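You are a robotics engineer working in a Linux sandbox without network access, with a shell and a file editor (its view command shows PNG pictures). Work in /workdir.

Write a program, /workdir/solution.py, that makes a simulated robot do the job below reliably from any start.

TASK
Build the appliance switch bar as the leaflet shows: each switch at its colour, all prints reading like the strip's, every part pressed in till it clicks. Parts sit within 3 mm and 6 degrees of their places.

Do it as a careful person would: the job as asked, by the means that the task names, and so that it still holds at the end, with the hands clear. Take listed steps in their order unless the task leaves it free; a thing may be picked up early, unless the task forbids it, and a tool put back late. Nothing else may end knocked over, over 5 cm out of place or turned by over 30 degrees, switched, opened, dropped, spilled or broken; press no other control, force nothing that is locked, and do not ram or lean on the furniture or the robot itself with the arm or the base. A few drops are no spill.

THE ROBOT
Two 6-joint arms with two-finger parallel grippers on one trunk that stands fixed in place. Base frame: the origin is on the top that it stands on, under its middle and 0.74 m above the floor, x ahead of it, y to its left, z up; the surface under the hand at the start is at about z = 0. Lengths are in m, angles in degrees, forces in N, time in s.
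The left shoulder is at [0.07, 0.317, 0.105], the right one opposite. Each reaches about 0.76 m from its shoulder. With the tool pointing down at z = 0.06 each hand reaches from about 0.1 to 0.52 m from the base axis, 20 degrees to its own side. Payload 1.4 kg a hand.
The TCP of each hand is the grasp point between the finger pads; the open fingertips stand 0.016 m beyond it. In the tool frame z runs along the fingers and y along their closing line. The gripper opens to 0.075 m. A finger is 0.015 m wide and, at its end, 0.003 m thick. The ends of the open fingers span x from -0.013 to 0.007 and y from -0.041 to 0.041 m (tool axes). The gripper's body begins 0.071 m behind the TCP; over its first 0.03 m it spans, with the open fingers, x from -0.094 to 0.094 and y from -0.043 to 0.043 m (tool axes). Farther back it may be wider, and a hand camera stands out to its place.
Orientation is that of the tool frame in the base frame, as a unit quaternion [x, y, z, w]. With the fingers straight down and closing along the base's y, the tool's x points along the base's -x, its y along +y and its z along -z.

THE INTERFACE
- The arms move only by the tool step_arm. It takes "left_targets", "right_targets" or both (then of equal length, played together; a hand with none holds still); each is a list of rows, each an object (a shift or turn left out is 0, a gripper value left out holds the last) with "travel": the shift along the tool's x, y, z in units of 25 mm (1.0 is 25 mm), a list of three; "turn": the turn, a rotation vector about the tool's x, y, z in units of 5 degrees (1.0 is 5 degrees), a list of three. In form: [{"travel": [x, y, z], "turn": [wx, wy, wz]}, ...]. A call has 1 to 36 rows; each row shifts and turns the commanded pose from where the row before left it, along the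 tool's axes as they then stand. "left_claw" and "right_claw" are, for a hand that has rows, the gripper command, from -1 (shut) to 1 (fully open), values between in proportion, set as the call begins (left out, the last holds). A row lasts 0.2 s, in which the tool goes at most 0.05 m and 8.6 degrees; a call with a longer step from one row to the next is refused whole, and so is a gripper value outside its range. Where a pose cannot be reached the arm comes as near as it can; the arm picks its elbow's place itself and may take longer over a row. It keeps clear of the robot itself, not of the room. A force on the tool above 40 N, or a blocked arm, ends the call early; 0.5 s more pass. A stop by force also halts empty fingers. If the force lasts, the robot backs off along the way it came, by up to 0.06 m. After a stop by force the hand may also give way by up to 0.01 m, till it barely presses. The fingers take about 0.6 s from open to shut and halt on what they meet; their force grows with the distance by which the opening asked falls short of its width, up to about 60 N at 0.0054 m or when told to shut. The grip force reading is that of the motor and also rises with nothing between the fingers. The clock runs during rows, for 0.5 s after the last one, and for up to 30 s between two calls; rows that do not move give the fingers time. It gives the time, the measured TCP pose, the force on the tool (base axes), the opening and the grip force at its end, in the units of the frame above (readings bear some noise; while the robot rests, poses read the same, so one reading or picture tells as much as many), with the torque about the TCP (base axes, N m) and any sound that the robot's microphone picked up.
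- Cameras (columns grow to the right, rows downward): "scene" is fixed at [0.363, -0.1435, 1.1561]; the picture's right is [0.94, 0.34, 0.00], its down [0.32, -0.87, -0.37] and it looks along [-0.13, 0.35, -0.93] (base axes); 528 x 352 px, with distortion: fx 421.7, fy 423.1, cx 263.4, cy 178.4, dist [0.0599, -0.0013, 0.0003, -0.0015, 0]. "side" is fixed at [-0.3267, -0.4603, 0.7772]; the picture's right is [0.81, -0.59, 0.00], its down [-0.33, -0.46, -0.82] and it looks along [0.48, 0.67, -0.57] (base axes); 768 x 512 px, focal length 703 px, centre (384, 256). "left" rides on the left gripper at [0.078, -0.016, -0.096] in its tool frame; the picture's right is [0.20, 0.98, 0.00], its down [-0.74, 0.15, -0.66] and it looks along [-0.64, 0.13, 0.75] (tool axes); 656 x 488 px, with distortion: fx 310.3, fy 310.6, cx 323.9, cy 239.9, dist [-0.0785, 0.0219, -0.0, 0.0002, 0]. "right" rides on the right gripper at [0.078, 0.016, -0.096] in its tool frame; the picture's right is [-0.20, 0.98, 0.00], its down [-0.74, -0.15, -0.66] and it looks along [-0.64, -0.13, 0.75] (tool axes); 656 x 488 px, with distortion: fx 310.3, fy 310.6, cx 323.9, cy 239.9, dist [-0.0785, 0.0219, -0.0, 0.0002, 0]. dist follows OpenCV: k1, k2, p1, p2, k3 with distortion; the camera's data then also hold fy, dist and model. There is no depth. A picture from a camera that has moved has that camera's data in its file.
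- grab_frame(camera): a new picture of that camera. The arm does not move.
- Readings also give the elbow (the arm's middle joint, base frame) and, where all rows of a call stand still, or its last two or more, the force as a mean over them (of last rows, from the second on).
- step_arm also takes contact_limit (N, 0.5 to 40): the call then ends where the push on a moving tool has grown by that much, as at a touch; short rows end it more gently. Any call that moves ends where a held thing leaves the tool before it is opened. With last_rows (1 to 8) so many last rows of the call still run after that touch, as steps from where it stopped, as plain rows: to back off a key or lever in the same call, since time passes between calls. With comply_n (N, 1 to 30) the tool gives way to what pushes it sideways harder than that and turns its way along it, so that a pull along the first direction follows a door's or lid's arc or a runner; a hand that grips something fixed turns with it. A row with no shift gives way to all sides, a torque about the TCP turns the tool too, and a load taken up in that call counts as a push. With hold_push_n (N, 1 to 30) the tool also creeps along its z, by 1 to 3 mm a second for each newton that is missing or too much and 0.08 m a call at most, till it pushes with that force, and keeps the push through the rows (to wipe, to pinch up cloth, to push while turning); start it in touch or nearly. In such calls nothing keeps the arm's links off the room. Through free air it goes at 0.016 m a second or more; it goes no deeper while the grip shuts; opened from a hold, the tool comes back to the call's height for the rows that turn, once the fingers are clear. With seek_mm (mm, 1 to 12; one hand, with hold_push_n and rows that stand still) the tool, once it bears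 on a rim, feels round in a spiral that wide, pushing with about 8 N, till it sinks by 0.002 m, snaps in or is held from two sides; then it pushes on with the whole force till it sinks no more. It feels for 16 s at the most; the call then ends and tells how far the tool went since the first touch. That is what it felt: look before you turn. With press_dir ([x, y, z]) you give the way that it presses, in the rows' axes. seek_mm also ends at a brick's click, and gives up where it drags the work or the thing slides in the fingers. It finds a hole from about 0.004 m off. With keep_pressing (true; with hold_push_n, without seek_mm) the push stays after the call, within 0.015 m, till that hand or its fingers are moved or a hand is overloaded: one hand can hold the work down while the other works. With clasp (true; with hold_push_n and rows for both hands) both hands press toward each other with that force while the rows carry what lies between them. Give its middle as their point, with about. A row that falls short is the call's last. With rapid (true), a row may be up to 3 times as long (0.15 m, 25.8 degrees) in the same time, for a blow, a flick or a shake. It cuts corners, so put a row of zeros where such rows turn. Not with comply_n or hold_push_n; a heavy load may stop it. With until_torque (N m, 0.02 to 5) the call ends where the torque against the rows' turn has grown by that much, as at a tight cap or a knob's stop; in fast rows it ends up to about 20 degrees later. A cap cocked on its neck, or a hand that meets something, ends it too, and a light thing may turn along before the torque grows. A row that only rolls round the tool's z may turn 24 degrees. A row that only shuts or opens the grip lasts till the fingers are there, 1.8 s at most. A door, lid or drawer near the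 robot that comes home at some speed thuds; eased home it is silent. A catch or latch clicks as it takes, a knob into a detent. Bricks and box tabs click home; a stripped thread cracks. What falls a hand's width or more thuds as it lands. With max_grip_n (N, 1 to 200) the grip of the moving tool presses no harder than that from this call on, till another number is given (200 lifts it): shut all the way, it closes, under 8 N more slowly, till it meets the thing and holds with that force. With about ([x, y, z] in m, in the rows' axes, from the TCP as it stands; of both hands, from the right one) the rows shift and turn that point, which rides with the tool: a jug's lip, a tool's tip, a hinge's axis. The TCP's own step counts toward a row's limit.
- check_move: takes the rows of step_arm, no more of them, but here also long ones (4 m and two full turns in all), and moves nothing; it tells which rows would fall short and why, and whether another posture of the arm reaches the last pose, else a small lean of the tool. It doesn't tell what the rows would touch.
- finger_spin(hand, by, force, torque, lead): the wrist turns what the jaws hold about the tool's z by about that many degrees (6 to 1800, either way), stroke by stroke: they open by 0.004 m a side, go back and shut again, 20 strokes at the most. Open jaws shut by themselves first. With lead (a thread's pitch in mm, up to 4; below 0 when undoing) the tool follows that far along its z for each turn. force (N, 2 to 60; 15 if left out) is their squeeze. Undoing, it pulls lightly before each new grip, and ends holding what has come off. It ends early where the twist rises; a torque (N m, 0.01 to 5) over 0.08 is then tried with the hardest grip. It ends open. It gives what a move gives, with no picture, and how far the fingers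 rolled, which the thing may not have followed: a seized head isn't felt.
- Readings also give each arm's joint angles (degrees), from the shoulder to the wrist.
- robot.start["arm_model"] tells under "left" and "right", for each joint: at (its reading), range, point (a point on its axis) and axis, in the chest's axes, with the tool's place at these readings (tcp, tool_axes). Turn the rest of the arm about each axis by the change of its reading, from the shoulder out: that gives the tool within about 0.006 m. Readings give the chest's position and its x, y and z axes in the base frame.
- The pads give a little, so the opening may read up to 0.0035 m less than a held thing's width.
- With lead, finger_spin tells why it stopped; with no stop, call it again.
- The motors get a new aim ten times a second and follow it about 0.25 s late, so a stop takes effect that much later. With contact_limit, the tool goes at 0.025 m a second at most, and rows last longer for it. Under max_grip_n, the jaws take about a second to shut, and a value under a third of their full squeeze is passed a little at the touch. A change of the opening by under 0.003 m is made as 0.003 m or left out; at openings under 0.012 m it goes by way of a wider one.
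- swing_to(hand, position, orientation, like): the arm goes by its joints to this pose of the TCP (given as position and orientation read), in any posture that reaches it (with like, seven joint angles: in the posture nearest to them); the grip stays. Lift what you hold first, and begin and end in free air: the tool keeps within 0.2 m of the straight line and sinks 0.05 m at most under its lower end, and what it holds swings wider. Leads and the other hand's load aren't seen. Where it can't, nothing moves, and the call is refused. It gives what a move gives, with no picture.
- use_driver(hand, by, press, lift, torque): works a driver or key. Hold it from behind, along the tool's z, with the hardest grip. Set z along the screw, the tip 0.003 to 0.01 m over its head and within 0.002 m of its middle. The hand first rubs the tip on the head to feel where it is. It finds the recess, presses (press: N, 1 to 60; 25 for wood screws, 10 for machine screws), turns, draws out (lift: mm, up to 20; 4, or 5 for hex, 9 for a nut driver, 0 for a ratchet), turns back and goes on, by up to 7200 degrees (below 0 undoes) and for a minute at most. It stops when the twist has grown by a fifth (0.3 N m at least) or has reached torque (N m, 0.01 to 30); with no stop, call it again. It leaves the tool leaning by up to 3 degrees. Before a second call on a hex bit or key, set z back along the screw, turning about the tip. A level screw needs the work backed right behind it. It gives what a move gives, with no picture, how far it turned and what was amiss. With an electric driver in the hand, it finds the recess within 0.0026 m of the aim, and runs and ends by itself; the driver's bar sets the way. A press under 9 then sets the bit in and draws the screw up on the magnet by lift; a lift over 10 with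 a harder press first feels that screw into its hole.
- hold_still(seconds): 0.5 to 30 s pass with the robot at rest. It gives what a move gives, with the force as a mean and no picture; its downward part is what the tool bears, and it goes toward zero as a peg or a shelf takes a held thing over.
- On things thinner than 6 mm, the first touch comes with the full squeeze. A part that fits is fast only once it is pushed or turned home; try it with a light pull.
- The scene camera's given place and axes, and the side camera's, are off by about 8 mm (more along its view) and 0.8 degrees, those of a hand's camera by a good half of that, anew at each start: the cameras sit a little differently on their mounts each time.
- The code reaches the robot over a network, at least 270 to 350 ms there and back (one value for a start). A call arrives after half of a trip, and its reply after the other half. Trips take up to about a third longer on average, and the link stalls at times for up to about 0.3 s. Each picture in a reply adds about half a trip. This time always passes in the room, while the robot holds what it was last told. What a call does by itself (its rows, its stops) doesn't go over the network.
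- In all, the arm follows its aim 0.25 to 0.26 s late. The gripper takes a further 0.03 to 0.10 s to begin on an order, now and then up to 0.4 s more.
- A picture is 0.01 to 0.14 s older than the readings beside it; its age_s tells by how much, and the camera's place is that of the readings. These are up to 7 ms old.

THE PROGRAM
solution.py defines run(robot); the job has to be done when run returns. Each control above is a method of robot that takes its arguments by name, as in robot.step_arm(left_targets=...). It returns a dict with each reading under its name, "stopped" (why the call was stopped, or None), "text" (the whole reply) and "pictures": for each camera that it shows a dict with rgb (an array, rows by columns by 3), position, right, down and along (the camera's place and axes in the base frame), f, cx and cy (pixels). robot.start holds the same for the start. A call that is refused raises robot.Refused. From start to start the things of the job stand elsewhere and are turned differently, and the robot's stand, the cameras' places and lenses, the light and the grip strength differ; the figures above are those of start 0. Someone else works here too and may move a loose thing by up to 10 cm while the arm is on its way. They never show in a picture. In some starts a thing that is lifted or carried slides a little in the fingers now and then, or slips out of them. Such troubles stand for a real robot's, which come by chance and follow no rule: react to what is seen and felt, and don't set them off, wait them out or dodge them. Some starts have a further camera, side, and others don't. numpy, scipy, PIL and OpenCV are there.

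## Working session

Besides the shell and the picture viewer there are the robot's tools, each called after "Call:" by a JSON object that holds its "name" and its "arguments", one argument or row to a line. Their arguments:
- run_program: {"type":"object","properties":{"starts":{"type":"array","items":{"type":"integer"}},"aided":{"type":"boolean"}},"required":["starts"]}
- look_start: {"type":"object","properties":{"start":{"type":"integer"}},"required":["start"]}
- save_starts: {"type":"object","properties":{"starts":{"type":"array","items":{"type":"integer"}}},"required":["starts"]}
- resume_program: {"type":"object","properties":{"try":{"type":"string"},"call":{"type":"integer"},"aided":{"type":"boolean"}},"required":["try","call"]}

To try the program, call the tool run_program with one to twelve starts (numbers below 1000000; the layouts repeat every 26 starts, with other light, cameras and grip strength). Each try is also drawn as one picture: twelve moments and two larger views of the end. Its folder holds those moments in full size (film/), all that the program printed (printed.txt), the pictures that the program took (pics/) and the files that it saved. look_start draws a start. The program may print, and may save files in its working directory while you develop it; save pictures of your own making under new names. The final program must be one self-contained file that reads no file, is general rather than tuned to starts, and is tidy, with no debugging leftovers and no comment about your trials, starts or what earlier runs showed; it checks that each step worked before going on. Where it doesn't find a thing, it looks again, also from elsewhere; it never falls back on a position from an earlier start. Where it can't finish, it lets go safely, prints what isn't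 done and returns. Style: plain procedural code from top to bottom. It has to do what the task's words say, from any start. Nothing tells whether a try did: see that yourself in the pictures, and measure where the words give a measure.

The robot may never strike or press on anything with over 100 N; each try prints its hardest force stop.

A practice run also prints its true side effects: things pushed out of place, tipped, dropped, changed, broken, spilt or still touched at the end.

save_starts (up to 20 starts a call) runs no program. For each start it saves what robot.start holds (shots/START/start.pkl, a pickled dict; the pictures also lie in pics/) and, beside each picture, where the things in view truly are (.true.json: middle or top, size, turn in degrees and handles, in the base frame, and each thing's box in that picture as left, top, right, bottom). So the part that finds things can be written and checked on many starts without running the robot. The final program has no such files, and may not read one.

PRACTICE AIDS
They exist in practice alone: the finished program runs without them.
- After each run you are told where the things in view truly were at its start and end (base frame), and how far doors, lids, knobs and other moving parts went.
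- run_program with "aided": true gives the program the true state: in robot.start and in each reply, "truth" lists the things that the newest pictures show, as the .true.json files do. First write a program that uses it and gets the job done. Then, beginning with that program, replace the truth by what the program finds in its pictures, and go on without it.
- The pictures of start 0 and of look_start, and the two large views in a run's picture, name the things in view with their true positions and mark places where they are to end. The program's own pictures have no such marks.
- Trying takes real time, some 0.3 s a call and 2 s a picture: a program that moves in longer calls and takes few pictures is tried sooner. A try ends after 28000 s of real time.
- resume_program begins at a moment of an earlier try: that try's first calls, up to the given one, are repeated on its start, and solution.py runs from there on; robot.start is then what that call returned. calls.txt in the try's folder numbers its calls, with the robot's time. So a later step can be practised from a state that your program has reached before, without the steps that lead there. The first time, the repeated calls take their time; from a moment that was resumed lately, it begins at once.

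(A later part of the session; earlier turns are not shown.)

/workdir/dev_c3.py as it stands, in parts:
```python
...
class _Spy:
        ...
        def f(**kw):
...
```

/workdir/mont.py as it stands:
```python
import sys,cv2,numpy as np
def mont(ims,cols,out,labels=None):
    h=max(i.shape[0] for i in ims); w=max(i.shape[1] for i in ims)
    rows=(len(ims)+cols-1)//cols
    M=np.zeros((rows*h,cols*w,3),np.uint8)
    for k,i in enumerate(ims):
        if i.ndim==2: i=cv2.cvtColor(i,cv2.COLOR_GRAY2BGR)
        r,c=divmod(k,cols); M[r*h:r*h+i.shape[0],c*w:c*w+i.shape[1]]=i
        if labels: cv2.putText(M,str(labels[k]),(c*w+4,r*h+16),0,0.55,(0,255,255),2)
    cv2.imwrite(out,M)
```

View /workdir/v/a.png

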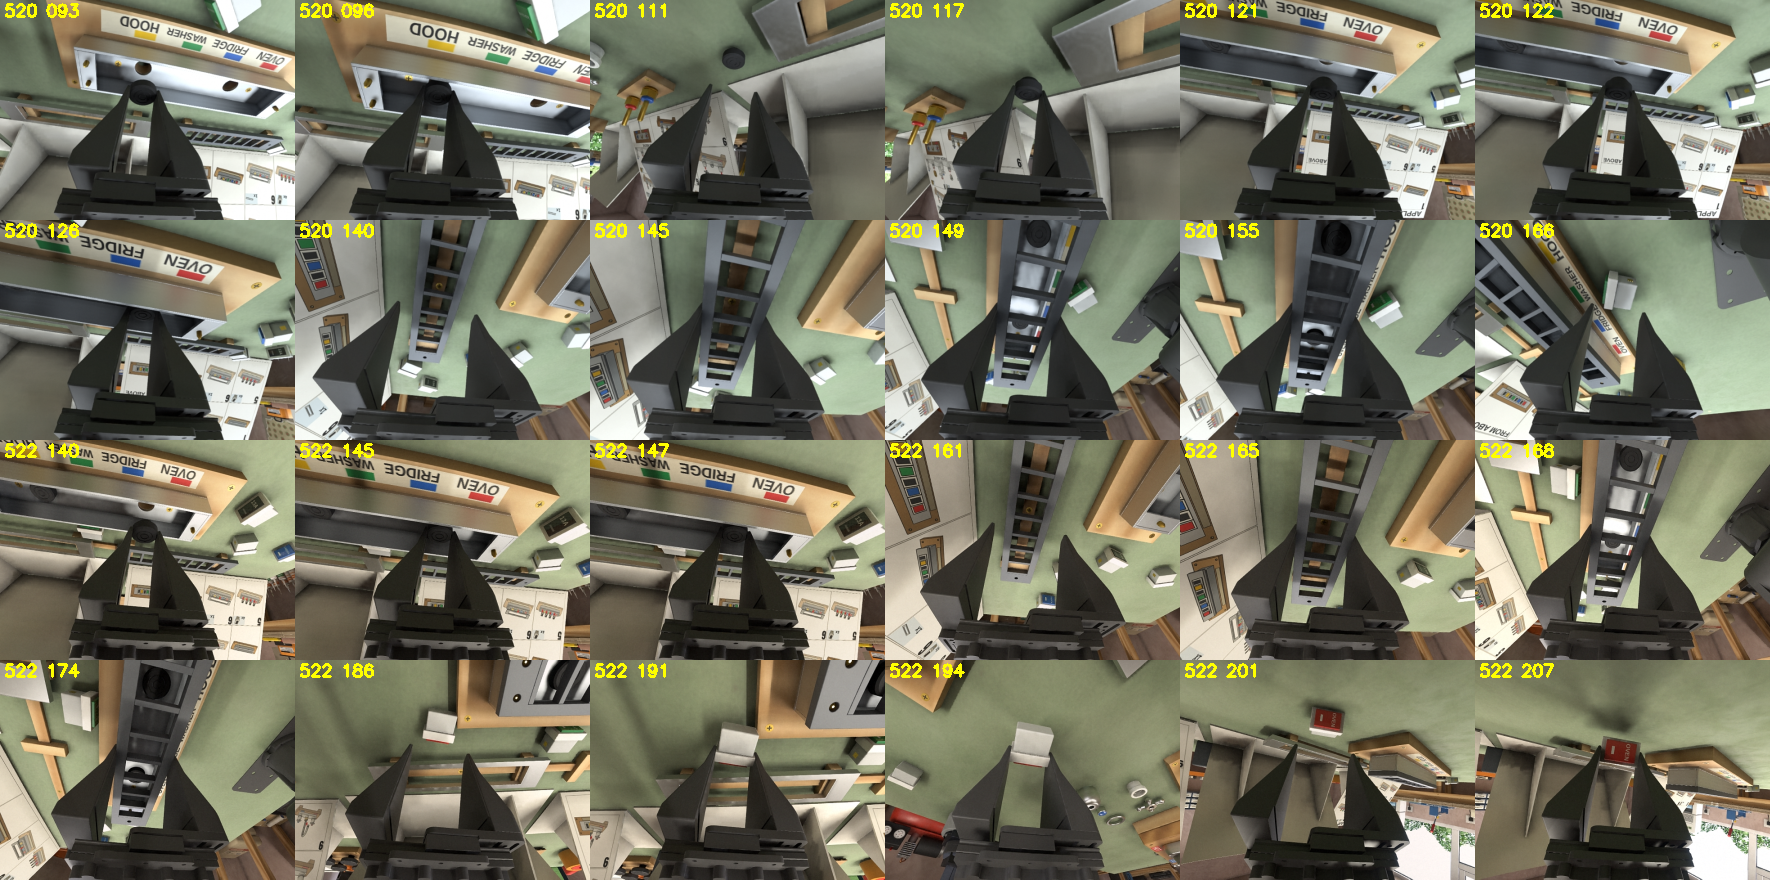

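Call:
{"name": "run_program", "arguments": {
  "starts": [651,653,654,656,657,659,660,662,666,668,669,671],
  "aided": false
}}

```text
start 651: the program ran to its end; ended at 1253 s after 604 calls; force stops 0; side effects: none; picture: runs/061_start651/film.png
truly, at the start (base frame, m): cable grommet middle [0.262, 0.1, 0.008], turned -168.0 degrees; cable grommet middle [0.325, 0.075, 0.008], turned -125.0 degrees; grid frame middle [0.42, 0.465, 0.017], turned -90.0 degrees; red oven switch module middle [0.29, -0.001, 0.012], turned 60.0 degrees; blue fridge switch module middle [0.143, 0.67, 0.012], turned -72.0 degrees; green washer switch module middle [0.252, 0.576, 0.012], turned -7.0 degrees; yellow hood switch module middle [0.449, 0.665, 0.012], turned -102.0 degrees; fuse module middle [0.163, 0.379, 0.012], turned 7.0 degrees; fuse module middle [0.208, 0.509, 0.012], turned 174.0 degrees; fuse module middle [0.106, 0.042, 0.012], turned 71.0 degrees; fuse module middle [0.263, 0.642, 0.012], turned -89.0 degrees; clip-on face plate middle [0.42, 0.155, 0.017], turned -90.0 degrees; red tap valve middle [0.415, -0.25, 0.035], turned -90.0 degrees; cross handle middle [0.33, -0.265, 0.007], turned -100.0 degrees; blue tap valve middle [0.415, -0.18, 0.035], turned -90.0 degrees; spout bush middle [0.33, -0.175, 0.011], turned -90.0 degrees
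truly, at the end (base frame, m): cable grommet middle [0.285, 0.25, 0.024], turned -124.0 degrees; cable grommet middle [0.285, 0.37, 0.024], turned -78.0 degrees; grid frame middle [0.285, 0.31, 0.053], turned -90.0 degrees; red oven switch module middle [0.285, 0.401, 0.053], turned -90.0 degrees; blue fridge switch module middle [0.285, 0.349, 0.053], turned -90.0 degrees; green washer switch module middle [0.285, 0.297, 0.053], turned -90.0 degrees; yellow hood switch module middle [0.285, 0.245, 0.053], turned -90.0 degrees; fuse module middle [0.285, 0.323, 0.052], turned -90.0 degrees; fuse module middle [0.285, 0.271, 0.052], turned -90.0 degrees; fuse module middle [0.285, 0.219, 0.052], turned -90.0 degrees; fuse module middle [0.285, 0.375, 0.052], turned -90.0 degrees; clip-on face plate middle [0.285, 0.31, 0.062], turned -90.0 degrees; pillar base ring middle [0.245, -0.275, 0.004], turned -90.0 degrees; cross handle middle [0.33, -0.265, 0.007], turned -100.0 degrees; blue index button middle [0.245, -0.2, 0.008], turned -90.0 degrees; spout bush middle [0.33, -0.175, 0.011], turned -90.0 degrees

start 653: the program ran to its end; ended at 1162 s after 579 calls; force stops 0; side effects: none; picture: runs/061_start653/film.png
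truly, at the start (base frame, m): cable grommet middle [0.18, 0.111, 0.008], turned 8.0 degrees; cable grommet middle [0.254, -0.013, 0.008], turned 10.0 degrees; grid frame middle [0.42, 0.465, 0.017], turned -90.0 degrees; red oven switch module middle [0.291, 0.13, 0.012], turned 80.0 degrees; blue fridge switch module middle [0.051, 0.562, 0.012], turned 119.0 degrees; green washer switch module middle [0.2, 0.336, 0.012], turned -13.0 degrees; yellow hood switch module middle [0.33, 0.751, 0.012], turned -166.0 degrees; fuse module middle [0.175, 0.661, 0.012], turned 168.0 degrees; fuse module middle [0.169, 0.569, 0.012], turned 130.0 degrees; fuse module middle [0.341, 0.033, 0.012], turned -93.0 degrees; fuse module middle [0.342, 0.622, 0.012], turned -158.0 degrees; clip-on face plate middle [0.42, 0.155, 0.017], turned -90.0 degrees; red tap valve middle [0.415, -0.25, 0.035], turned -90.0 degrees; cross handle middle [0.33, -0.265, 0.007], turned -100.0 degrees; blue tap valve middle [0.415, -0.18, 0.035], turned -90.0 degrees; spout bush middle [0.33, -0.175, 0.011], turned -90.0 degrees
truly, at the end (base frame, m): cable grommet middle [0.285, 0.25, 0.024], turned 70.0 degrees; cable grommet middle [0.285, 0.37, 0.024], turned 72.0 degrees; grid frame middle [0.285, 0.31, 0.053], turned -90.0 degrees; red oven switch module middle [0.285, 0.401, 0.053], turned -90.0 degrees; blue fridge switch module middle [0.285, 0.349, 0.053], turned -90.0 degrees; green washer switch module middle [0.285, 0.297, 0.053], turned -90.0 degrees; yellow hood switch module middle [0.285, 0.245, 0.053], turned -90.0 degrees; fuse module middle [0.285, 0.271, 0.052], turned -90.0 degrees; fuse module middle [0.285, 0.323, 0.052], turned -90.0 degrees; fuse module middle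 [0.285, 0.219, 0.052], turned -90.0 degrees; fuse module middle [0.285, 0.375, 0.052], turned -90.0 degrees; clip-on face plate middle [0.285, 0.31, 0.062], turned -90.0 degrees; pillar base ring middle [0.245, -0.275, 0.004], turned -90.0 degrees; cross handle middle [0.33, -0.265, 0.007], turned -100.0 degrees; blue index button middle [0.245, -0.2, 0.008], turned -90.0 degrees; spout bush middle [0.33, -0.175, 0.011], turned -90.0 degrees

start 654: the program ran to its end; ended at 1190 s after 576 calls; force stops 0; side effects: none; picture: runs/061_start654/film.png
truly, at the start (base frame, m): cable grommet middle [0.215, 0.381, 0.008], turned -118.0 degrees; cable grommet middle [0.389, -0.072, 0.008], turned -177.0 degrees; grid frame middle [0.42, 0.465, 0.017], turned -90.0 degrees; red oven switch module middle [0.118, 0.121, 0.012], turned -117.0 degrees; blue fridge switch module middle [0.282, 0.601, 0.012], turned 69.0 degrees; green washer switch module middle [0.231, 0.679, 0.012], turned -75.0 degrees; yellow hood switch module middle [0.25, 0.537, 0.012], turned -83.0 degrees; fuse module middle [0.334, 0.696, 0.012], turned -30.0 degrees; fuse module middle [0.201, 0.284, 0.012], turned 74.0 degrees; fuse module middle [0.26, 0.043, 0.012], turned 173.0 degrees; fuse module middle [0.14, 0.473, 0.012], turned -128.0 degrees; clip-on face plate middle [0.42, 0.155, 0.017], turned -90.0 degrees; red tap valve middle [0.415, -0.25, 0.035], turned -90.0 degrees; cross handle middle [0.33, -0.265, 0.007], turned -100.0 degrees; blue tap valve middle [0.415, -0.18, 0.035], turned -90.0 degrees; spout bush middle [0.33, -0.175, 0.011], turned -90.0 degrees
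truly, at the end (base frame, m): cable grommet middle [0.285, 0.37, 0.024], turned -117.0 degrees; cable grommet middle [0.285, 0.25, 0.024], turned 136.0 degrees; grid frame middle [0.285, 0.31, 0.053], turned -90.0 degrees; red oven switch module middle [0.285, 0.401, 0.053], turned -90.0 degrees; blue fridge switch module middle [0.285, 0.349, 0.053], turned -90.0 degrees; green washer switch module middle [0.285, 0.297, 0.053], turned -90.0 degrees; yellow hood switch module middle [0.285, 0.245, 0.053], turned -90.0 degrees; fuse module middle [0.285, 0.271, 0.052], turned -90.0 degrees; fuse module middle [0.285, 0.375, 0.052], turned -90.0 degrees; fuse module middle [0.285, 0.219, 0.052], turned -90.0 degrees; fuse module middle [0.285, 0.323, 0.052], turned -90.0 degrees; clip-on face plate middle [0.285, 0.31, 0.062], turned -90.0 degrees; pillar base ring middle [0.245, -0.275, 0.004], turned -90.0 degrees; cross handle middle [0.33, -0.265, 0.007], turned -100.0 degrees; blue index button middle [0.245, -0.2, 0.008], turned -90.0 degrees; spout bush middle [0.33, -0.175, 0.011], turned -90.0 degrees

start 656: the program ran to its end; ended at 1231 s after 603 calls; force stops 0; side effects: none; picture: runs/061_start656/film.png
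truly, at the start (base frame, m): cable grommet middle [0.321, 0.098, 0.008], turned -81.0 degrees; cable grommet middle [0.109, -0.083, 0.008], turned -51.0 degrees; grid frame middle [0.42, 0.465, 0.017], turned -90.0 degrees; red oven switch module middle [0.173, 0.207, 0.012], turned 10.0 degrees; blue fridge switch module middle [0.191, 0.418, 0.012], turned 154.0 degrees; green washer switch module middle [0.36, 0.262, 0.012], turned 179.0 degrees; yellow hood switch module middle [0.156, 0.603, 0.012], turned -175.0 degrees; fuse module middle [0.32, 0.526, 0.012], turned 46.0 degrees; fuse module middle [0.259, 0.605, 0.012], turned -47.0 degrees; fuse module middle [0.179, 0.05, 0.012], turned -88.0 degrees; fuse module middle [0.179, 0.504, 0.012], turned -110.0 degrees; clip-on face plate middle [0.42, 0.155, 0.017], turned -90.0 degrees; red tap valve middle [0.415, -0.25, 0.035], turned -90.0 degrees; cross handle middle [0.33, -0.265, 0.007], turned -100.0 degrees; blue tap valve middle [0.415, -0.18, 0.035], turned -90.0 degrees; spout bush middle [0.33, -0.175, 0.011], turned -90.0 degrees
truly, at the end (base frame, m): cable grommet middle [0.285, 0.37, 0.024], turned -48.0 degrees; cable grommet middle [0.285, 0.25, 0.024], turned 78.0 degrees; grid frame middle [0.285, 0.31, 0.053], turned -90.0 degrees; red oven switch module middle [0.285, 0.401, 0.053], turned -90.0 degrees; blue fridge switch module middle [0.285, 0.349, 0.053], turned -90.0 degrees; green washer switch module middle [0.285, 0.297, 0.053], turned -90.0 degrees; yellow hood switch module middle [0.285, 0.245, 0.053], turned -90.0 degrees; fuse module middle [0.285, 0.375, 0.052], turned -90.0 degrees; fuse module middle [0.285, 0.271, 0.052], turned -90.0 degrees; fuse module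 middle [0.285, 0.219, 0.052], turned -90.0 degrees; fuse module middle [0.285, 0.323, 0.052], turned -90.0 degrees; clip-on face plate middle [0.285, 0.31, 0.062], turned -90.0 degrees; pillar base ring middle [0.245, -0.275, 0.004], turned -90.0 degrees; cross handle middle [0.33, -0.265, 0.007], turned -100.0 degrees; blue index button middle [0.245, -0.2, 0.008], turned -90.0 degrees; spout bush middle [0.33, -0.175, 0.011], turned -90.0 degrees

start 657: the program ran to its end; ended at 1392 s after 674 calls; force stops 0; side effects: none; picture: runs/061_start657/film.png
truly, at the start (base frame, m): cable grommet middle [0.212, 0.182, 0.008], turned 98.0 degrees; cable grommet middle [0.082, 0.097, 0.008], turned -16.0 degrees; grid frame middle [0.42, 0.465, 0.017], turned -90.0 degrees; red oven switch module middle [0.359, -0.028, 0.012], turned -122.0 degrees; blue fridge switch module middle [0.268, 0.696, 0.012], turned -44.0 degrees; green washer switch module middle [0.368, 0.645, 0.012], turned -81.0 degrees; yellow hood switch module middle [0.132, 0.685, 0.012], turned 159.0 degrees; fuse module middle [0.337, 0.533, 0.012], turned 155.0 degrees; fuse module middle [0.188, 0.408, 0.012], turned 46.0 degrees; fuse module middle [0.366, 0.247, 0.012], turned 103.0 degrees; fuse module middle [0.157, 0.578, 0.012], turned 134.0 degrees; clip-on face plate middle [0.42, 0.155, 0.017], turned -90.0 degrees; red tap valve middle [0.415, -0.25, 0.035], turned -90.0 degrees; cross handle middle [0.33, -0.265, 0.007], turned -100.0 degrees; blue tap valve middle [0.415, -0.18, 0.035], turned -90.0 degrees; spout bush middle [0.33, -0.175, 0.011], turned -90.0 degrees
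truly, at the end (base frame, m): cable grommet middle [0.285, 0.25, 0.024], turned 100.0 degrees; cable grommet middle [0.285, 0.37, 0.024], turned 59.0 degrees; grid frame middle [0.285, 0.31, 0.053], turned -90.0 degrees; red oven switch module middle [0.285, 0.401, 0.053], turned -90.0 degrees; blue fridge switch module middle [0.285, 0.349, 0.053], turned -90.0 degrees; green washer switch module middle [0.285, 0.297, 0.053], turned -90.0 degrees; yellow hood switch module middle [0.285, 0.245, 0.053], turned -90.0 degrees; fuse module middle [0.285, 0.271, 0.052], turned -90.0 degrees; fuse module middle [0.285, 0.375, 0.052], turned -90.0 degrees; fuse module middle [0.285, 0.219, 0.052], turned -90.0 degrees; fuse module middle [0.285, 0.323, 0.052], turned -90.0 degrees; clip-on face plate middle [0.285, 0.31, 0.062], turned -91.0 degrees; pillar base ring middle [0.245, -0.275, 0.004], turned -90.0 degrees; cross handle middle [0.33, -0.265, 0.007], turned -100.0 degrees; blue index button middle [0.245, -0.2, 0.008], turned -90.0 degrees; spout bush middle [0.33, -0.175, 0.011], turned -90.0 degrees
Trying again, as the part can't be got at.
Trying again, as the right arm can't see the bar.
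Trying again, as the part can't be got at.
Trying again, as the part can't be got at.
Trying again, as the part can't be got at.
Trying again, as the part can't be got at.
Trying again, as the arm was stopped: stopped in row 4 (left hand): the held thing left the tool; the commanded pose is now the measured one.

start 659: the program ran to its end; ended at 1132 s after 541 calls; force stops 0; side effects: none; picture: runs/061_start659/film.png
truly, at the start (base frame, m): cable grommet middle [0.187, 0.005, 0.008], turned -140.0 degrees; cable grommet middle [0.416, -0.024, 0.008], turned -14.0 degrees; grid frame middle [0.42, 0.465, 0.017], turned -90.0 degrees; red oven switch module middle [0.137, 0.09, 0.012], turned 72.0 degrees; blue fridge switch module middle [0.332, 0.513, 0.012], turned 110.0 degrees; green washer switch module middle [0.09, 0.486, 0.012], turned 33.0 degrees; yellow hood switch module middle [0.302, 0.719, 0.012], turned -141.0 degrees; fuse module middle [0.203, 0.276, 0.012], turned -129.0 degrees; fuse module middle [0.277, 0.592, 0.012], turned 167.0 degrees; fuse module middle [0.298, 0.129, 0.012], turned 21.0 degrees; fuse module middle [0.208, 0.47, 0.012], turned 174.0 degrees; clip-on face plate middle [0.42, 0.155, 0.017], turned -90.0 degrees; red tap valve middle [0.415, -0.25, 0.035], turned -90.0 degrees; cross handle middle [0.33, -0.265, 0.007], turned -100.0 degrees; blue tap valve middle [0.415, -0.18, 0.035], turned -90.0 degrees; spout bush middle [0.33, -0.175, 0.011], turned -90.0 degrees
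truly, at the end (base frame, m): cable grommet middle [0.285, 0.25, 0.024], turned -78.0 degrees; cable grommet middle [0.285, 0.37, 0.024], turned 31.0 degrees; grid frame middle [0.285, 0.31, 0.053], turned -90.0 degrees; red oven switch module middle [0.285, 0.401, 0.053], turned -90.0 degrees; blue fridge switch module middle [0.285, 0.349, 0.053], turned -90.0 degrees; green washer switch module middle [0.285, 0.297, 0.053], turned -90.0 degrees; yellow hood switch module middle [0.285, 0.245, 0.053], turned -90.0 degrees; fuse module middle [0.285, 0.271, 0.052], turned -90.0 degrees; fuse module middle [0.285, 0.375, 0.052], turned -90.0 degrees; fuse module middle [0.285, 0.219, 0.052], turned -90.0 degrees; fuse module middle [0.285, 0.323, 0.052], turned -90.0 degrees; clip-on face plate middle [0.285, 0.31, 0.062], turned -90.0 degrees; pillar base ring middle [0.245, -0.275, 0.004], turned -90.0 degrees; cross handle middle [0.33, -0.265, 0.007], turned -100.0 degrees; blue index button middle [0.245, -0.2, 0.008], turned -90.0 degrees; spout bush middle [0.33, -0.175, 0.011], turned -90.0 degrees

start 660: the program ran to its end; ended at 1141 s after 564 calls; force stops 0; side effects: none; picture: runs/061_start660/film.png
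truly, at the start (base frame, m): cable grommet middle [0.28, 0.032, 0.008], turned -111.0 degrees; cable grommet middle [0.196, 0.202, 0.008], turned -129.0 degrees; grid frame middle [0.42, 0.465, 0.017], turned -90.0 degrees; red oven switch module middle [0.267, 0.125, 0.012], turned -75.0 degrees; blue fridge switch module middle [0.357, 0.646, 0.012], turned -50.0 degrees; green washer switch module middle [0.199, 0.494, 0.012], turned -7.0 degrees; yellow hood switch module middle [0.236, 0.636, 0.012], turned -64.0 degrees; fuse module middle [0.357, 0.718, 0.012], turned 165.0 degrees; fuse module middle [0.053, 0.487, 0.012], turned 68.0 degrees; fuse module middle [0.424, -0.086, 0.012], turned -86.0 degrees; fuse module middle [0.131, 0.723, 0.012], turned 24.0 degrees; clip-on face plate middle [0.42, 0.155, 0.017], turned -90.0 degrees; red tap valve middle [0.415, -0.25, 0.035], turned -90.0 degrees; cross handle middle [0.33, -0.265, 0.007], turned -100.0 degrees; blue tap valve middle [0.415, -0.18, 0.035], turned -90.0 degrees; spout bush middle [0.33, -0.175, 0.011], turned -90.0 degrees
truly, at the end (base frame, m): cable grommet middle [0.285, 0.37, 0.024], turned -68.0 degrees; cable grommet middle [0.285, 0.25, 0.024], turned -107.0 degrees; grid frame middle [0.285, 0.31, 0.053], turned -90.0 degrees; red oven switch module middle [0.285, 0.401, 0.053], turned -90.0 degrees; blue fridge switch module middle [0.285, 0.349, 0.053], turned -90.0 degrees; green washer switch module middle [0.285, 0.297, 0.053], turned -90.0 degrees; yellow hood switch module middle [0.285, 0.245, 0.053], turned -90.0 degrees; fuse module middle [0.285, 0.271, 0.052], turned -90.0 degrees; fuse module middle [0.285, 0.375, 0.052], turned -90.0 degrees; fuse module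 middle [0.285, 0.219, 0.052], turned -90.0 degrees; fuse module middle [0.285, 0.323, 0.052], turned -90.0 degrees; clip-on face plate middle [0.285, 0.31, 0.062], turned -90.0 degrees; pillar base ring middle [0.245, -0.275, 0.004], turned -90.0 degrees; cross handle middle [0.33, -0.265, 0.007], turned -100.0 degrees; blue index button middle [0.245, -0.2, 0.008], turned -90.0 degrees; spout bush middle [0.33, -0.175, 0.011], turned -90.0 degrees

start 662: the program ran to its end; ended at 1264 s after 623 calls; force stops 0; side effects: none; picture: runs/061_start662/film.png
truly, at the start (base frame, m): cable grommet middle [0.201, 0.227, 0.008], turned 150.0 degrees; cable grommet middle [0.272, -0.008, 0.008], turned -129.0 degrees; grid frame middle [0.42, 0.465, 0.017], turned -90.0 degrees; red oven switch module middle [0.209, 0.04, 0.012], turned 20.0 degrees; blue fridge switch module middle [0.153, 0.629, 0.012], turned -72.0 degrees; green washer switch module middle [0.318, 0.545, 0.012], turned 60.0 degrees; yellow hood switch module middle [0.228, 0.634, 0.012], turned -3.0 degrees; fuse module middle [0.179, 0.378, 0.012], turned -17.0 degrees; fuse module middle [0.345, 0.693, 0.012], turned -73.0 degrees; fuse module middle [0.323, -0.07, 0.012], turned -96.0 degrees; fuse module middle [0.1, 0.7, 0.012], turned 47.0 degrees; clip-on face plate middle [0.42, 0.155, 0.017], turned -90.0 degrees; red tap valve middle [0.415, -0.25, 0.035], turned -90.0 degrees; cross handle middle [0.33, -0.265, 0.007], turned -100.0 degrees; blue tap valve middle [0.415, -0.18, 0.035], turned -90.0 degrees; spout bush middle [0.33, -0.175, 0.011], turned -90.0 degrees
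truly, at the end (base frame, m): cable grommet middle [0.285, 0.37, 0.024], turned 150.0 degrees; cable grommet middle [0.285, 0.25, 0.024], turned -83.0 degrees; grid frame middle [0.285, 0.31, 0.053], turned -90.0 degrees; red oven switch module middle [0.285, 0.401, 0.053], turned -90.0 degrees; blue fridge switch module middle [0.285, 0.349, 0.053], turned -90.0 degrees; green washer switch module middle [0.285, 0.297, 0.053], turned -90.0 degrees; yellow hood switch module middle [0.285, 0.245, 0.053], turned -90.0 degrees; fuse module middle [0.285, 0.375, 0.052], turned -90.0 degrees; fuse module middle [0.285, 0.271, 0.052], turned -90.0 degrees; fuse module middle [0.285, 0.219, 0.052], turned -90.0 degrees; fuse module middle [0.285, 0.323, 0.052], turned -90.0 degrees; clip-on face plate middle [0.285, 0.31, 0.062], turned -90.0 degrees; pillar base ring middle [0.245, -0.275, 0.004], turned -90.0 degrees; cross handle middle [0.33, -0.265, 0.007], turned -100.0 degrees; blue index button middle [0.245, -0.2, 0.008], turned -90.0 degrees; spout bush middle [0.33, -0.175, 0.011], turned -90.0 degrees
Trying again, as the arm was stopped: stopped in row 5 (left hand): the held thing left the tool; the commanded pose is now the measured one.

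start 666: the program ran to its end; ended at 1267 s after 628 calls; force stops 0; side effects: none; picture: runs/061_start666/film.png
truly, at the start (base frame, m): cable grommet middle [0.145, 0.23, 0.008], turned 62.0 degrees; cable grommet middle [0.211, 0.227, 0.008], turned 52.0 degrees; grid frame middle [0.42, 0.465, 0.017], turned -90.0 degrees; red oven switch module middle [0.084, 0.062, 0.012], turned 78.0 degrees; blue fridge switch module middle [0.275, 0.573, 0.012], turned 180.0 degrees; green washer switch module middle [0.394, 0.688, 0.012], turned -106.0 degrees; yellow hood switch module middle [0.189, 0.542, 0.012], turned -128.0 degrees; fuse module middle [0.166, 0.442, 0.012], turned -179.0 degrees; fuse module middle [0.183, 0.633, 0.012], turned 93.0 degrees; fuse module middle [0.435, -0.03, 0.012], turned -170.0 degrees; fuse module middle [0.285, 0.75, 0.012], turned 108.0 degrees; clip-on face plate middle [0.42, 0.155, 0.017], turned -90.0 degrees; red tap valve middle [0.415, -0.25, 0.035], turned -90.0 degrees; cross handle middle [0.33, -0.265, 0.007], turned -100.0 degrees; blue tap valve middle [0.415, -0.18, 0.035], turned -90.0 degrees; spout bush middle [0.33, -0.175, 0.011], turned -90.0 degrees
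truly, at the end (base frame, m): cable grommet middle [0.285, 0.37, 0.024], turned 63.0 degrees; cable grommet middle [0.285, 0.25, 0.024], turned 51.0 degrees; grid frame middle [0.285, 0.31, 0.053], turned -90.0 degrees; red oven switch module middle [0.285, 0.401, 0.053], turned -90.0 degrees; blue fridge switch module middle [0.285, 0.349, 0.053], turned -90.0 degrees; green washer switch module middle [0.285, 0.297, 0.053], turned -90.0 degrees; yellow hood switch module middle [0.285, 0.245, 0.053], turned -90.0 degrees; fuse module middle [0.285, 0.375, 0.052], turned -90.0 degrees; fuse module middle [0.285, 0.323, 0.052], turned -90.0 degrees; fuse module middle [0.285, 0.219, 0.052], turned -90.0 degrees; fuse module middle [0.285, 0.271, 0.052], turned -90.0 degrees; clip-on face plate middle [0.285, 0.31, 0.062], turned -90.0 degrees; pillar base ring middle [0.245, -0.275, 0.004], turned -90.0 degrees; cross handle middle [0.33, -0.265, 0.007], turned -100.0 degrees; blue index button middle [0.245, -0.2, 0.008], turned -90.0 degrees; spout bush middle [0.33, -0.175, 0.011], turned -90.0 degrees

start 668: the program ran to its end; ended at 1203 s after 594 calls; force stops 0; side effects: none; picture: runs/061_start668/film.png
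truly, at the start (base frame, m): cable grommet middle [0.269, -0.035, 0.008], turned -57.0 degrees; cable grommet middle [0.327, 0.089, 0.008], turned -161.0 degrees; grid frame middle [0.42, 0.465, 0.017], turned -90.0 degrees; red oven switch module middle [0.259, 0.082, 0.012], turned 168.0 degrees; blue fridge switch module middle [0.337, 0.606, 0.012], turned 158.0 degrees; green washer switch module middle [0.284, 0.686, 0.012], turned -102.0 degrees; yellow hood switch module middle [0.275, 0.517, 0.012], turned 30.0 degrees; fuse module middle [0.139, 0.472, 0.012], turned 46.0 degrees; fuse module middle [0.414, 0.669, 0.012], turned -2.0 degrees; fuse module middle [0.363, -0.077, 0.012], turned 57.0 degrees; fuse module middle [0.251, 0.592, 0.012], turned 48.0 degrees; clip-on face plate middle [0.42, 0.155, 0.017], turned -90.0 degrees; red tap valve middle [0.415, -0.25, 0.035], turned -90.0 degrees; cross handle middle [0.33, -0.265, 0.007], turned -100.0 degrees; blue tap valve middle [0.415, -0.18, 0.035], turned -90.0 degrees; spout bush middle [0.33, -0.175, 0.011], turned -90.0 degrees
truly, at the end (base frame, m): cable grommet middle [0.285, 0.37, 0.024], turned 4.0 degrees; cable grommet middle [0.285, 0.25, 0.024], turned -115.0 degrees; grid frame middle [0.285, 0.31, 0.053], turned -90.0 degrees; red oven switch module middle [0.285, 0.401, 0.053], turned -90.0 degrees; blue fridge switch module middle [0.285, 0.349, 0.053], turned -90.0 degrees; green washer switch module middle [0.285, 0.297, 0.053], turned -90.0 degrees; yellow hood switch module middle [0.285, 0.245, 0.053], turned -90.0 degrees; fuse module middle [0.285, 0.375, 0.052], turned -90.0 degrees; fuse module middle [0.285, 0.271, 0.052], turned -90.0 degrees; fuse module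 middle [0.285, 0.219, 0.052], turned -90.0 degrees; fuse module middle [0.285, 0.323, 0.052], turned -90.0 degrees; clip-on face plate middle [0.285, 0.31, 0.062], turned -90.0 degrees; pillar base ring middle [0.245, -0.275, 0.004], turned -90.0 degrees; cross handle middle [0.33, -0.265, 0.007], turned -100.0 degrees; blue index button middle [0.245, -0.2, 0.008], turned -90.0 degrees; spout bush middle [0.33, -0.175, 0.011], turned -90.0 degrees

start 669: the program ran to its end; ended at 1165 s after 567 calls; force stops 0; side effects: none; picture: runs/061_start669/film.png
truly, at the start (base frame, m): cable grommet middle [0.169, 0.238, 0.008], turned 169.0 degrees; cable grommet middle [0.286, 0.03, 0.008], turned -85.0 degrees; grid frame middle [0.42, 0.465, 0.017], turned -90.0 degrees; red oven switch module middle [0.343, -0.048, 0.012], turned -95.0 degrees; blue fridge switch module middle [0.206, 0.314, 0.012], turned 167.0 degrees; green washer switch module middle [0.28, 0.702, 0.012], turned -45.0 degrees; yellow hood switch module middle [0.039, 0.613, 0.012], turned 172.0 degrees; fuse module middle [0.236, 0.532, 0.012], turned 59.0 degrees; fuse module middle [0.135, 0.621, 0.012], turned -3.0 degrees; fuse module middle [0.255, 0.109, 0.012], turned -18.0 degrees; fuse module middle [0.306, 0.563, 0.012], turned 75.0 degrees; clip-on face plate middle [0.42, 0.155, 0.017], turned -90.0 degrees; red tap valve middle [0.415, -0.25, 0.035], turned -90.0 degrees; cross handle middle [0.33, -0.265, 0.007], turned -100.0 degrees; blue tap valve middle [0.415, -0.18, 0.035], turned -90.0 degrees; spout bush middle [0.33, -0.175, 0.011], turned -90.0 degrees
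truly, at the end (base frame, m): cable grommet middle [0.285, 0.37, 0.024], turned -42.0 degrees; grid frame middle [0.285, 0.31, 0.053], turned -90.0 degrees; red oven switch module middle [0.285, 0.401, 0.053], turned -90.0 degrees; blue fridge switch module middle [0.285, 0.349, 0.053], turned -90.0 degrees; green washer switch module middle [0.285, 0.297, 0.053], turned -90.0 degrees; yellow hood switch module middle [0.285, 0.245, 0.053], turned -90.0 degrees; fuse module middle [0.285, 0.323, 0.052], turned -90.0 degrees; fuse module middle [0.285, 0.375, 0.052], turned -90.0 degrees; fuse module middle [0.285, 0.219, 0.052], turned -90.0 degrees; fuse module middle [0.285, 0.271, 0.052], turned -90.0 degrees; clip-on face plate middle [0.285, 0.31, 0.062], turned -90.0 degrees; pillar base ring middle [0.245, -0.275, 0.004], turned -90.0 degrees; cross handle middle [0.33, -0.265, 0.007], turned -100.0 degrees; blue index button middle [0.245, -0.2, 0.008], turned -90.0 degrees; spout bush middle [0.33, -0.175, 0.011], turned -90.0 degrees; red tap valve middle [0.415, -0.25, 0.035], turned -90.0 degrees

start 671: the program ran to its end; ended at 1164 s after 576 calls; force stops 0; side effects: none; picture: runs/061_start671/film.png
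truly, at the start (base frame, m): cable grommet middle [0.357, 0.342, 0.008], turned -57.0 degrees; cable grommet middle [0.179, 0.218, 0.008], turned 100.0 degrees; grid frame middle [0.42, 0.465, 0.017], turned -90.0 degrees; red oven switch module middle [0.379, -0.122, 0.012], turned 13.0 degrees; blue fridge switch module middle [0.182, 0.367, 0.012], turned -112.0 degrees; green washer switch module middle [0.057, 0.649, 0.012], turned 59.0 degrees; yellow hood switch module middle [0.121, 0.474, 0.012], turned -107.0 degrees; fuse module middle [0.278, 0.509, 0.012], turned -80.0 degrees; fuse module middle [0.294, 0.716, 0.012], turned 121.0 degrees; fuse module middle [0.311, 0.044, 0.012], turned 179.0 degrees; fuse module middle [0.287, 0.587, 0.012], turned -139.0 degrees; clip-on face plate middle [0.42, 0.155, 0.017], turned -90.0 degrees; red tap valve middle [0.415, -0.25, 0.035], turned -90.0 degrees; cross handle middle [0.33, -0.265, 0.007], turned -100.0 degrees; blue tap valve middle [0.415, -0.18, 0.035], turned -90.0 degrees; spout bush middle [0.33, -0.175, 0.011], turned -90.0 degrees
truly, at the end (base frame, m): cable grommet middle [0.285, 0.37, 0.024], turned -57.0 degrees; cable grommet middle [0.285, 0.25, 0.024], turned 102.0 degrees; grid frame middle [0.285, 0.31, 0.053], turned -90.0 degrees; red oven switch module middle [0.285, 0.401, 0.053], turned -90.0 degrees; blue fridge switch module middle [0.285, 0.349, 0.053], turned -90.0 degrees; green washer switch module middle [0.285, 0.297, 0.053], turned -90.0 degrees; yellow hood switch module middle [0.285, 0.245, 0.053], turned -90.0 degrees; fuse module middle [0.285, 0.375, 0.052], turned -90.0 degrees; fuse module middle [0.285, 0.323, 0.052], turned -90.0 degrees; fuse module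 middle [0.285, 0.219, 0.052], turned -90.0 degrees; fuse module middle [0.285, 0.271, 0.052], turned -90.0 degrees; clip-on face plate middle [0.285, 0.31, 0.062], turned -90.0 degrees; pillar base ring middle [0.245, -0.275, 0.004], turned -90.0 degrees; cross handle middle [0.33, -0.265, 0.007], turned -100.0 degrees; blue index button middle [0.245, -0.2, 0.008], turned -90.0 degrees; spout bush middle [0.33, -0.175, 0.011], turned -90.0 degrees
```

```bash
cd /workdir && cmp solution.py final_060.py && ls runs | tail -30 && cmp solution.py runs/061_start651/solution.py && echo same; cat z5.py; ls runs/*669*
```

```text
059_start430
059_start433
059_start439
059_start440
059_start453
059_start456
060_start520
060_start522
060_start525
060_start528
060_start531
060_start533
060_start534
060_start535
060_start537
060_start540
060_start543
060_start544
061_start651
061_start653
061_start654
061_start656
061_start657
061_start659
061_start660
061_start662
061_start666
061_start668
061_start669
061_start671
same
import glob,cv2,numpy as np,sys
from mont import mont
ims=[];lab=[]
for s in (520,522):
    P=sorted(glob.glob('runs/060_start%d/pics/*_left.png'%s),key=lambda f:int(f.split('/')[-1].split('_')[0]))
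    for p in P[22:34]:
        ims.append(cv2.resize(cv2.imread(p),None,fx=.45,fy=.45,interpolation=cv2.INTER_AREA)); lab.append('%d %s'%(s,p.split('/')[-1][:3]))
mont(ims,6,'v/a.png',lab)
calls.txt
film
film.png
pics
printed.txt
solution.py
```

```bash
cd /workdir && cat runs/061_start669/printed.txt; ls runs/061_start669/pics | tr '\n' ' '; echo; ls runs/061_start669/film; cat runs/061_start657/printed.txt; for d in runs/060_* runs/061_*; do cmp -s solution.py $d/solution.py || echo DIFF $d; done
```

```text
000_left.json 000_left.png 000_right.json 000_right.png 000_scene.json 000_scene.png 000_side.json 000_side.png 006_scene.json 006_scene.png 010_left.json 010_left.png 014_left.json 014_left.png 018_left.json 018_left.png 022_left.json 022_left.png 025_left.json 025_left.png 029_left.json 029_left.png 033_left.json 033_left.png 037_left.json 037_left.png 041_left.json 041_left.png 045_left.json 045_left.png 049_left.json 049_left.png 053_left.json 053_left.png 057_left.json 057_left.png 061_left.json 061_left.png 065_left.json 065_left.png 068_left.json 068_left.png 072_left.json 072_left.png 076_left.json 076_left.png 081_left.json 081_left.png 087_left.json 087_left.png 091_left.json 091_left.png 092_left.json 092_left.png 097_left.json 097_left.png 112_left.json 112_left.png 118_left.json 118_left.png 121_left.json 121_left.png 122_left.json 122_left.png 126_left.json 126_left.png 128_left.json 128_left.png 142_left.json 142_left.png 149_left.json 149_left.png 153_left.json 153_left.png 157_left.json 157_left.png 159_left.json 159_left.png 172_left.json 172_left.png 180_left.json 180_left.png 185_left.json 185_left.png 193_left.json 193_left.png 196_left.json 196_left.png 203_left.json 203_left.png 209_left.json 209_left.png 212_left.json 212_left.png 219_left.json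 219_left.png 224_left.json 224_left.png 229_left.json 229_left.png 232_left.json 232_left.png 234_left.json 234_left.png 248_left.json 248_left.png 256_left.json 256_left.png 259_left.json 259_left.png 266_left.json 266_left.png 271_left.json 271_left.png 275_left.json 275_left.png 280_left.json 280_left.png 294_left.json 294_left.png 298_left.json 298_left.png 302_left.json 302_left.png 308_left.json 308_left.png 312_left.json 312_left.png 316_left.json 316_left.png 321_left.json 321_left.png 335_left.json 335_left.png 340_left.json 340_left.png 343_left.json 343_left.png 350_left.json 350_left.png 353_left.json 353_left.png 357_left.json 357_left.png 365_left.json 365_left.png 368_left.json 368_left.png 375_left.json 375_left.png 380_left.json 380_left.png 384_left.json 384_left.png 390_left.json 390_left.png 395_left.json 395_left.png 400_left.json 400_left.png 404_left.json 404_left.png 417_left.json 417_left.png 423_left.json 423_left.png 426_left.json 426_left.png 430_left.json 430_left.png 433_left.json 433_left.png 435_left.json 435_left.png 437_left.json 437_left.png 451_left.json 451_left.png 457_left.json 457_left.png 460_left.json 460_left.png 467_left.json 467_left.png 473_left.json 473_left.png 476_left.json 476_left.png 481_left.json 481_left.png 483_left.json 483_left.png 497_left.json 497_left.png 503_left.json 503_left.png 506_left.json 506_left.png 513_left.json 513_left.png 518_left.json 518_left.png 521_left.json 521_left.png 527_left.json 527_left.png 541_left.json 541_left.png 546_left.json 546_left.png 549_left.json 549_left.png 555_left.json 555_left.png 561_left.json 561_left.png 564_left.json 564_left.png 570_left.json 570_left.png 575_left.json 575_left.png 579_left.json 579_left.png 585_left.json 585_left.png 587_left.json 587_left.png 599_left.json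 599_left.png 605_left.json 605_left.png 608_left.json 608_left.png 614_left.json 614_left.png 616_left.json 616_left.png 
00_0s.png
01_32s.png
02_80s.png
03_121s.png
04_190s.png
05_268s.png
06_417s.png
07_575s.png
08_715s.png
09_837s.png
10_1030s.png
11_1165s.png
Trying again, as the part can't be got at.
Trying again, as the right arm can't see the bar.
Trying again, as the part can't be got at.
Trying again, as the part can't be got at.
Trying again, as the part can't be got at.
Trying again, as the part can't be got at.
Trying again, as the arm was stopped: stopped in row 4 (left hand): the held thing left the tool; the commanded pose is now the measured one.
```

View /workdir/runs/061_start669/film.png

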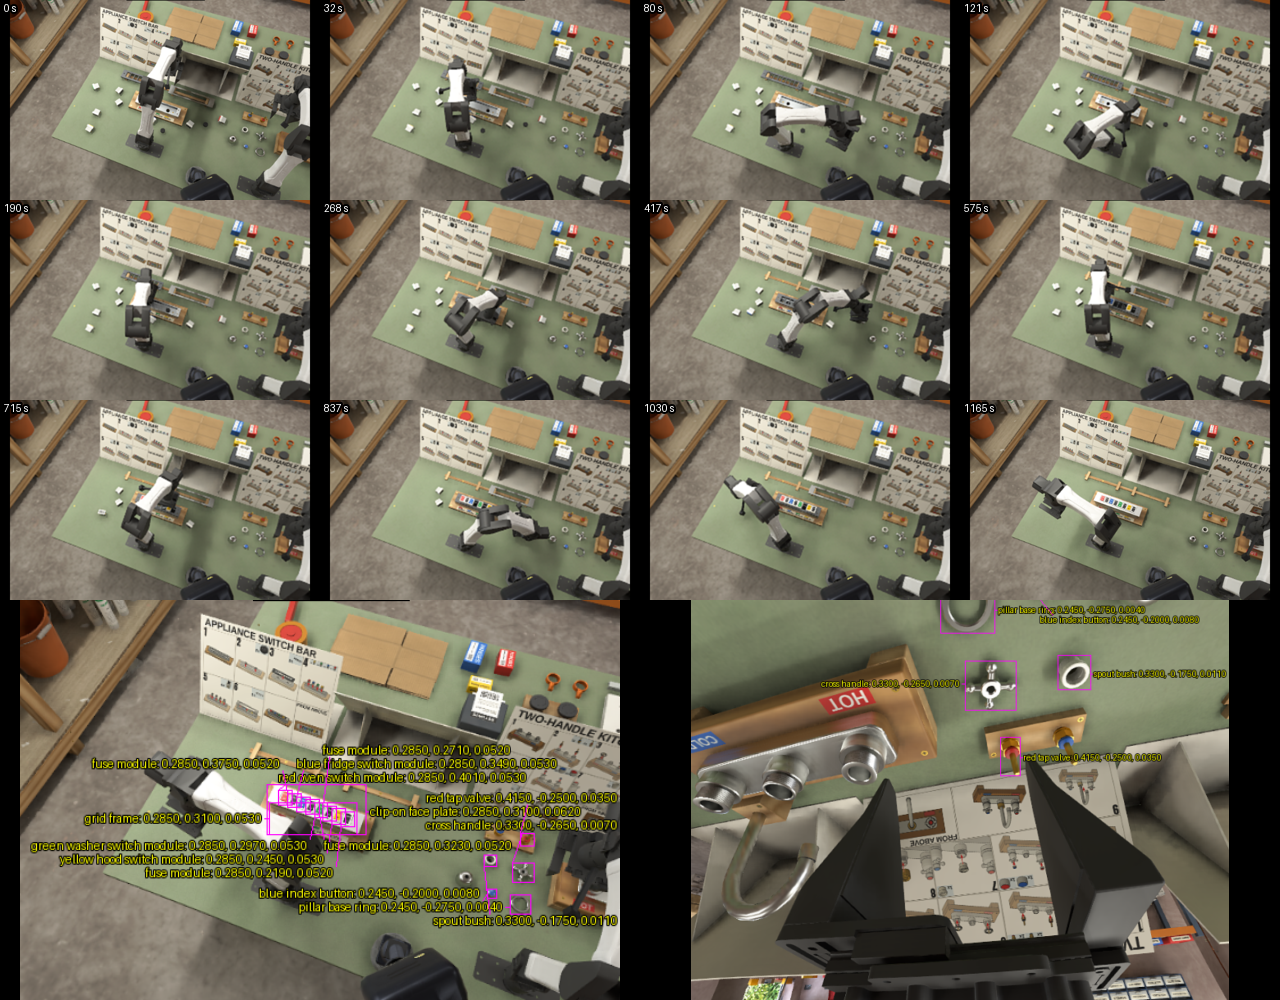

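```bash
cd /workdir && cat > z6.py <<'E'
import glob,cv2,numpy as np
from mont import mont
key=lambda f:int(f.split('/')[-1].split('_')[0])
P=sorted(glob.glob('runs/061_start669/pics/*_left.png'),key=key)
ims=[];lab=[]
for p in P[22:38]:
    ims.append(cv2.resize(cv2.imread(p),None,fx=.55,fy=.55,interpolation=cv2.INTER_AREA)); lab.append(p.split('/')[-1][:3])
mont(ims,4,'v/a.png',lab)
ims=[];lab=[]
for d in sorted(glob.glob('runs/061_start*')):
    P=sorted(glob.glob(d+'/pics/*_left.png')+glob.glob(d+'/pics/*_right.png'),key=key)
    ims.append(cv2.imread(P[-1])); lab.append(d[-3:]+' '+P[-1].split('/')[-1])
mont(ims[:6],3,'v/b.png',lab[:6]); mont(ims[6:],3,'v/c.png',lab[6:])
E
python z6.py
```

```text
(no output)
```

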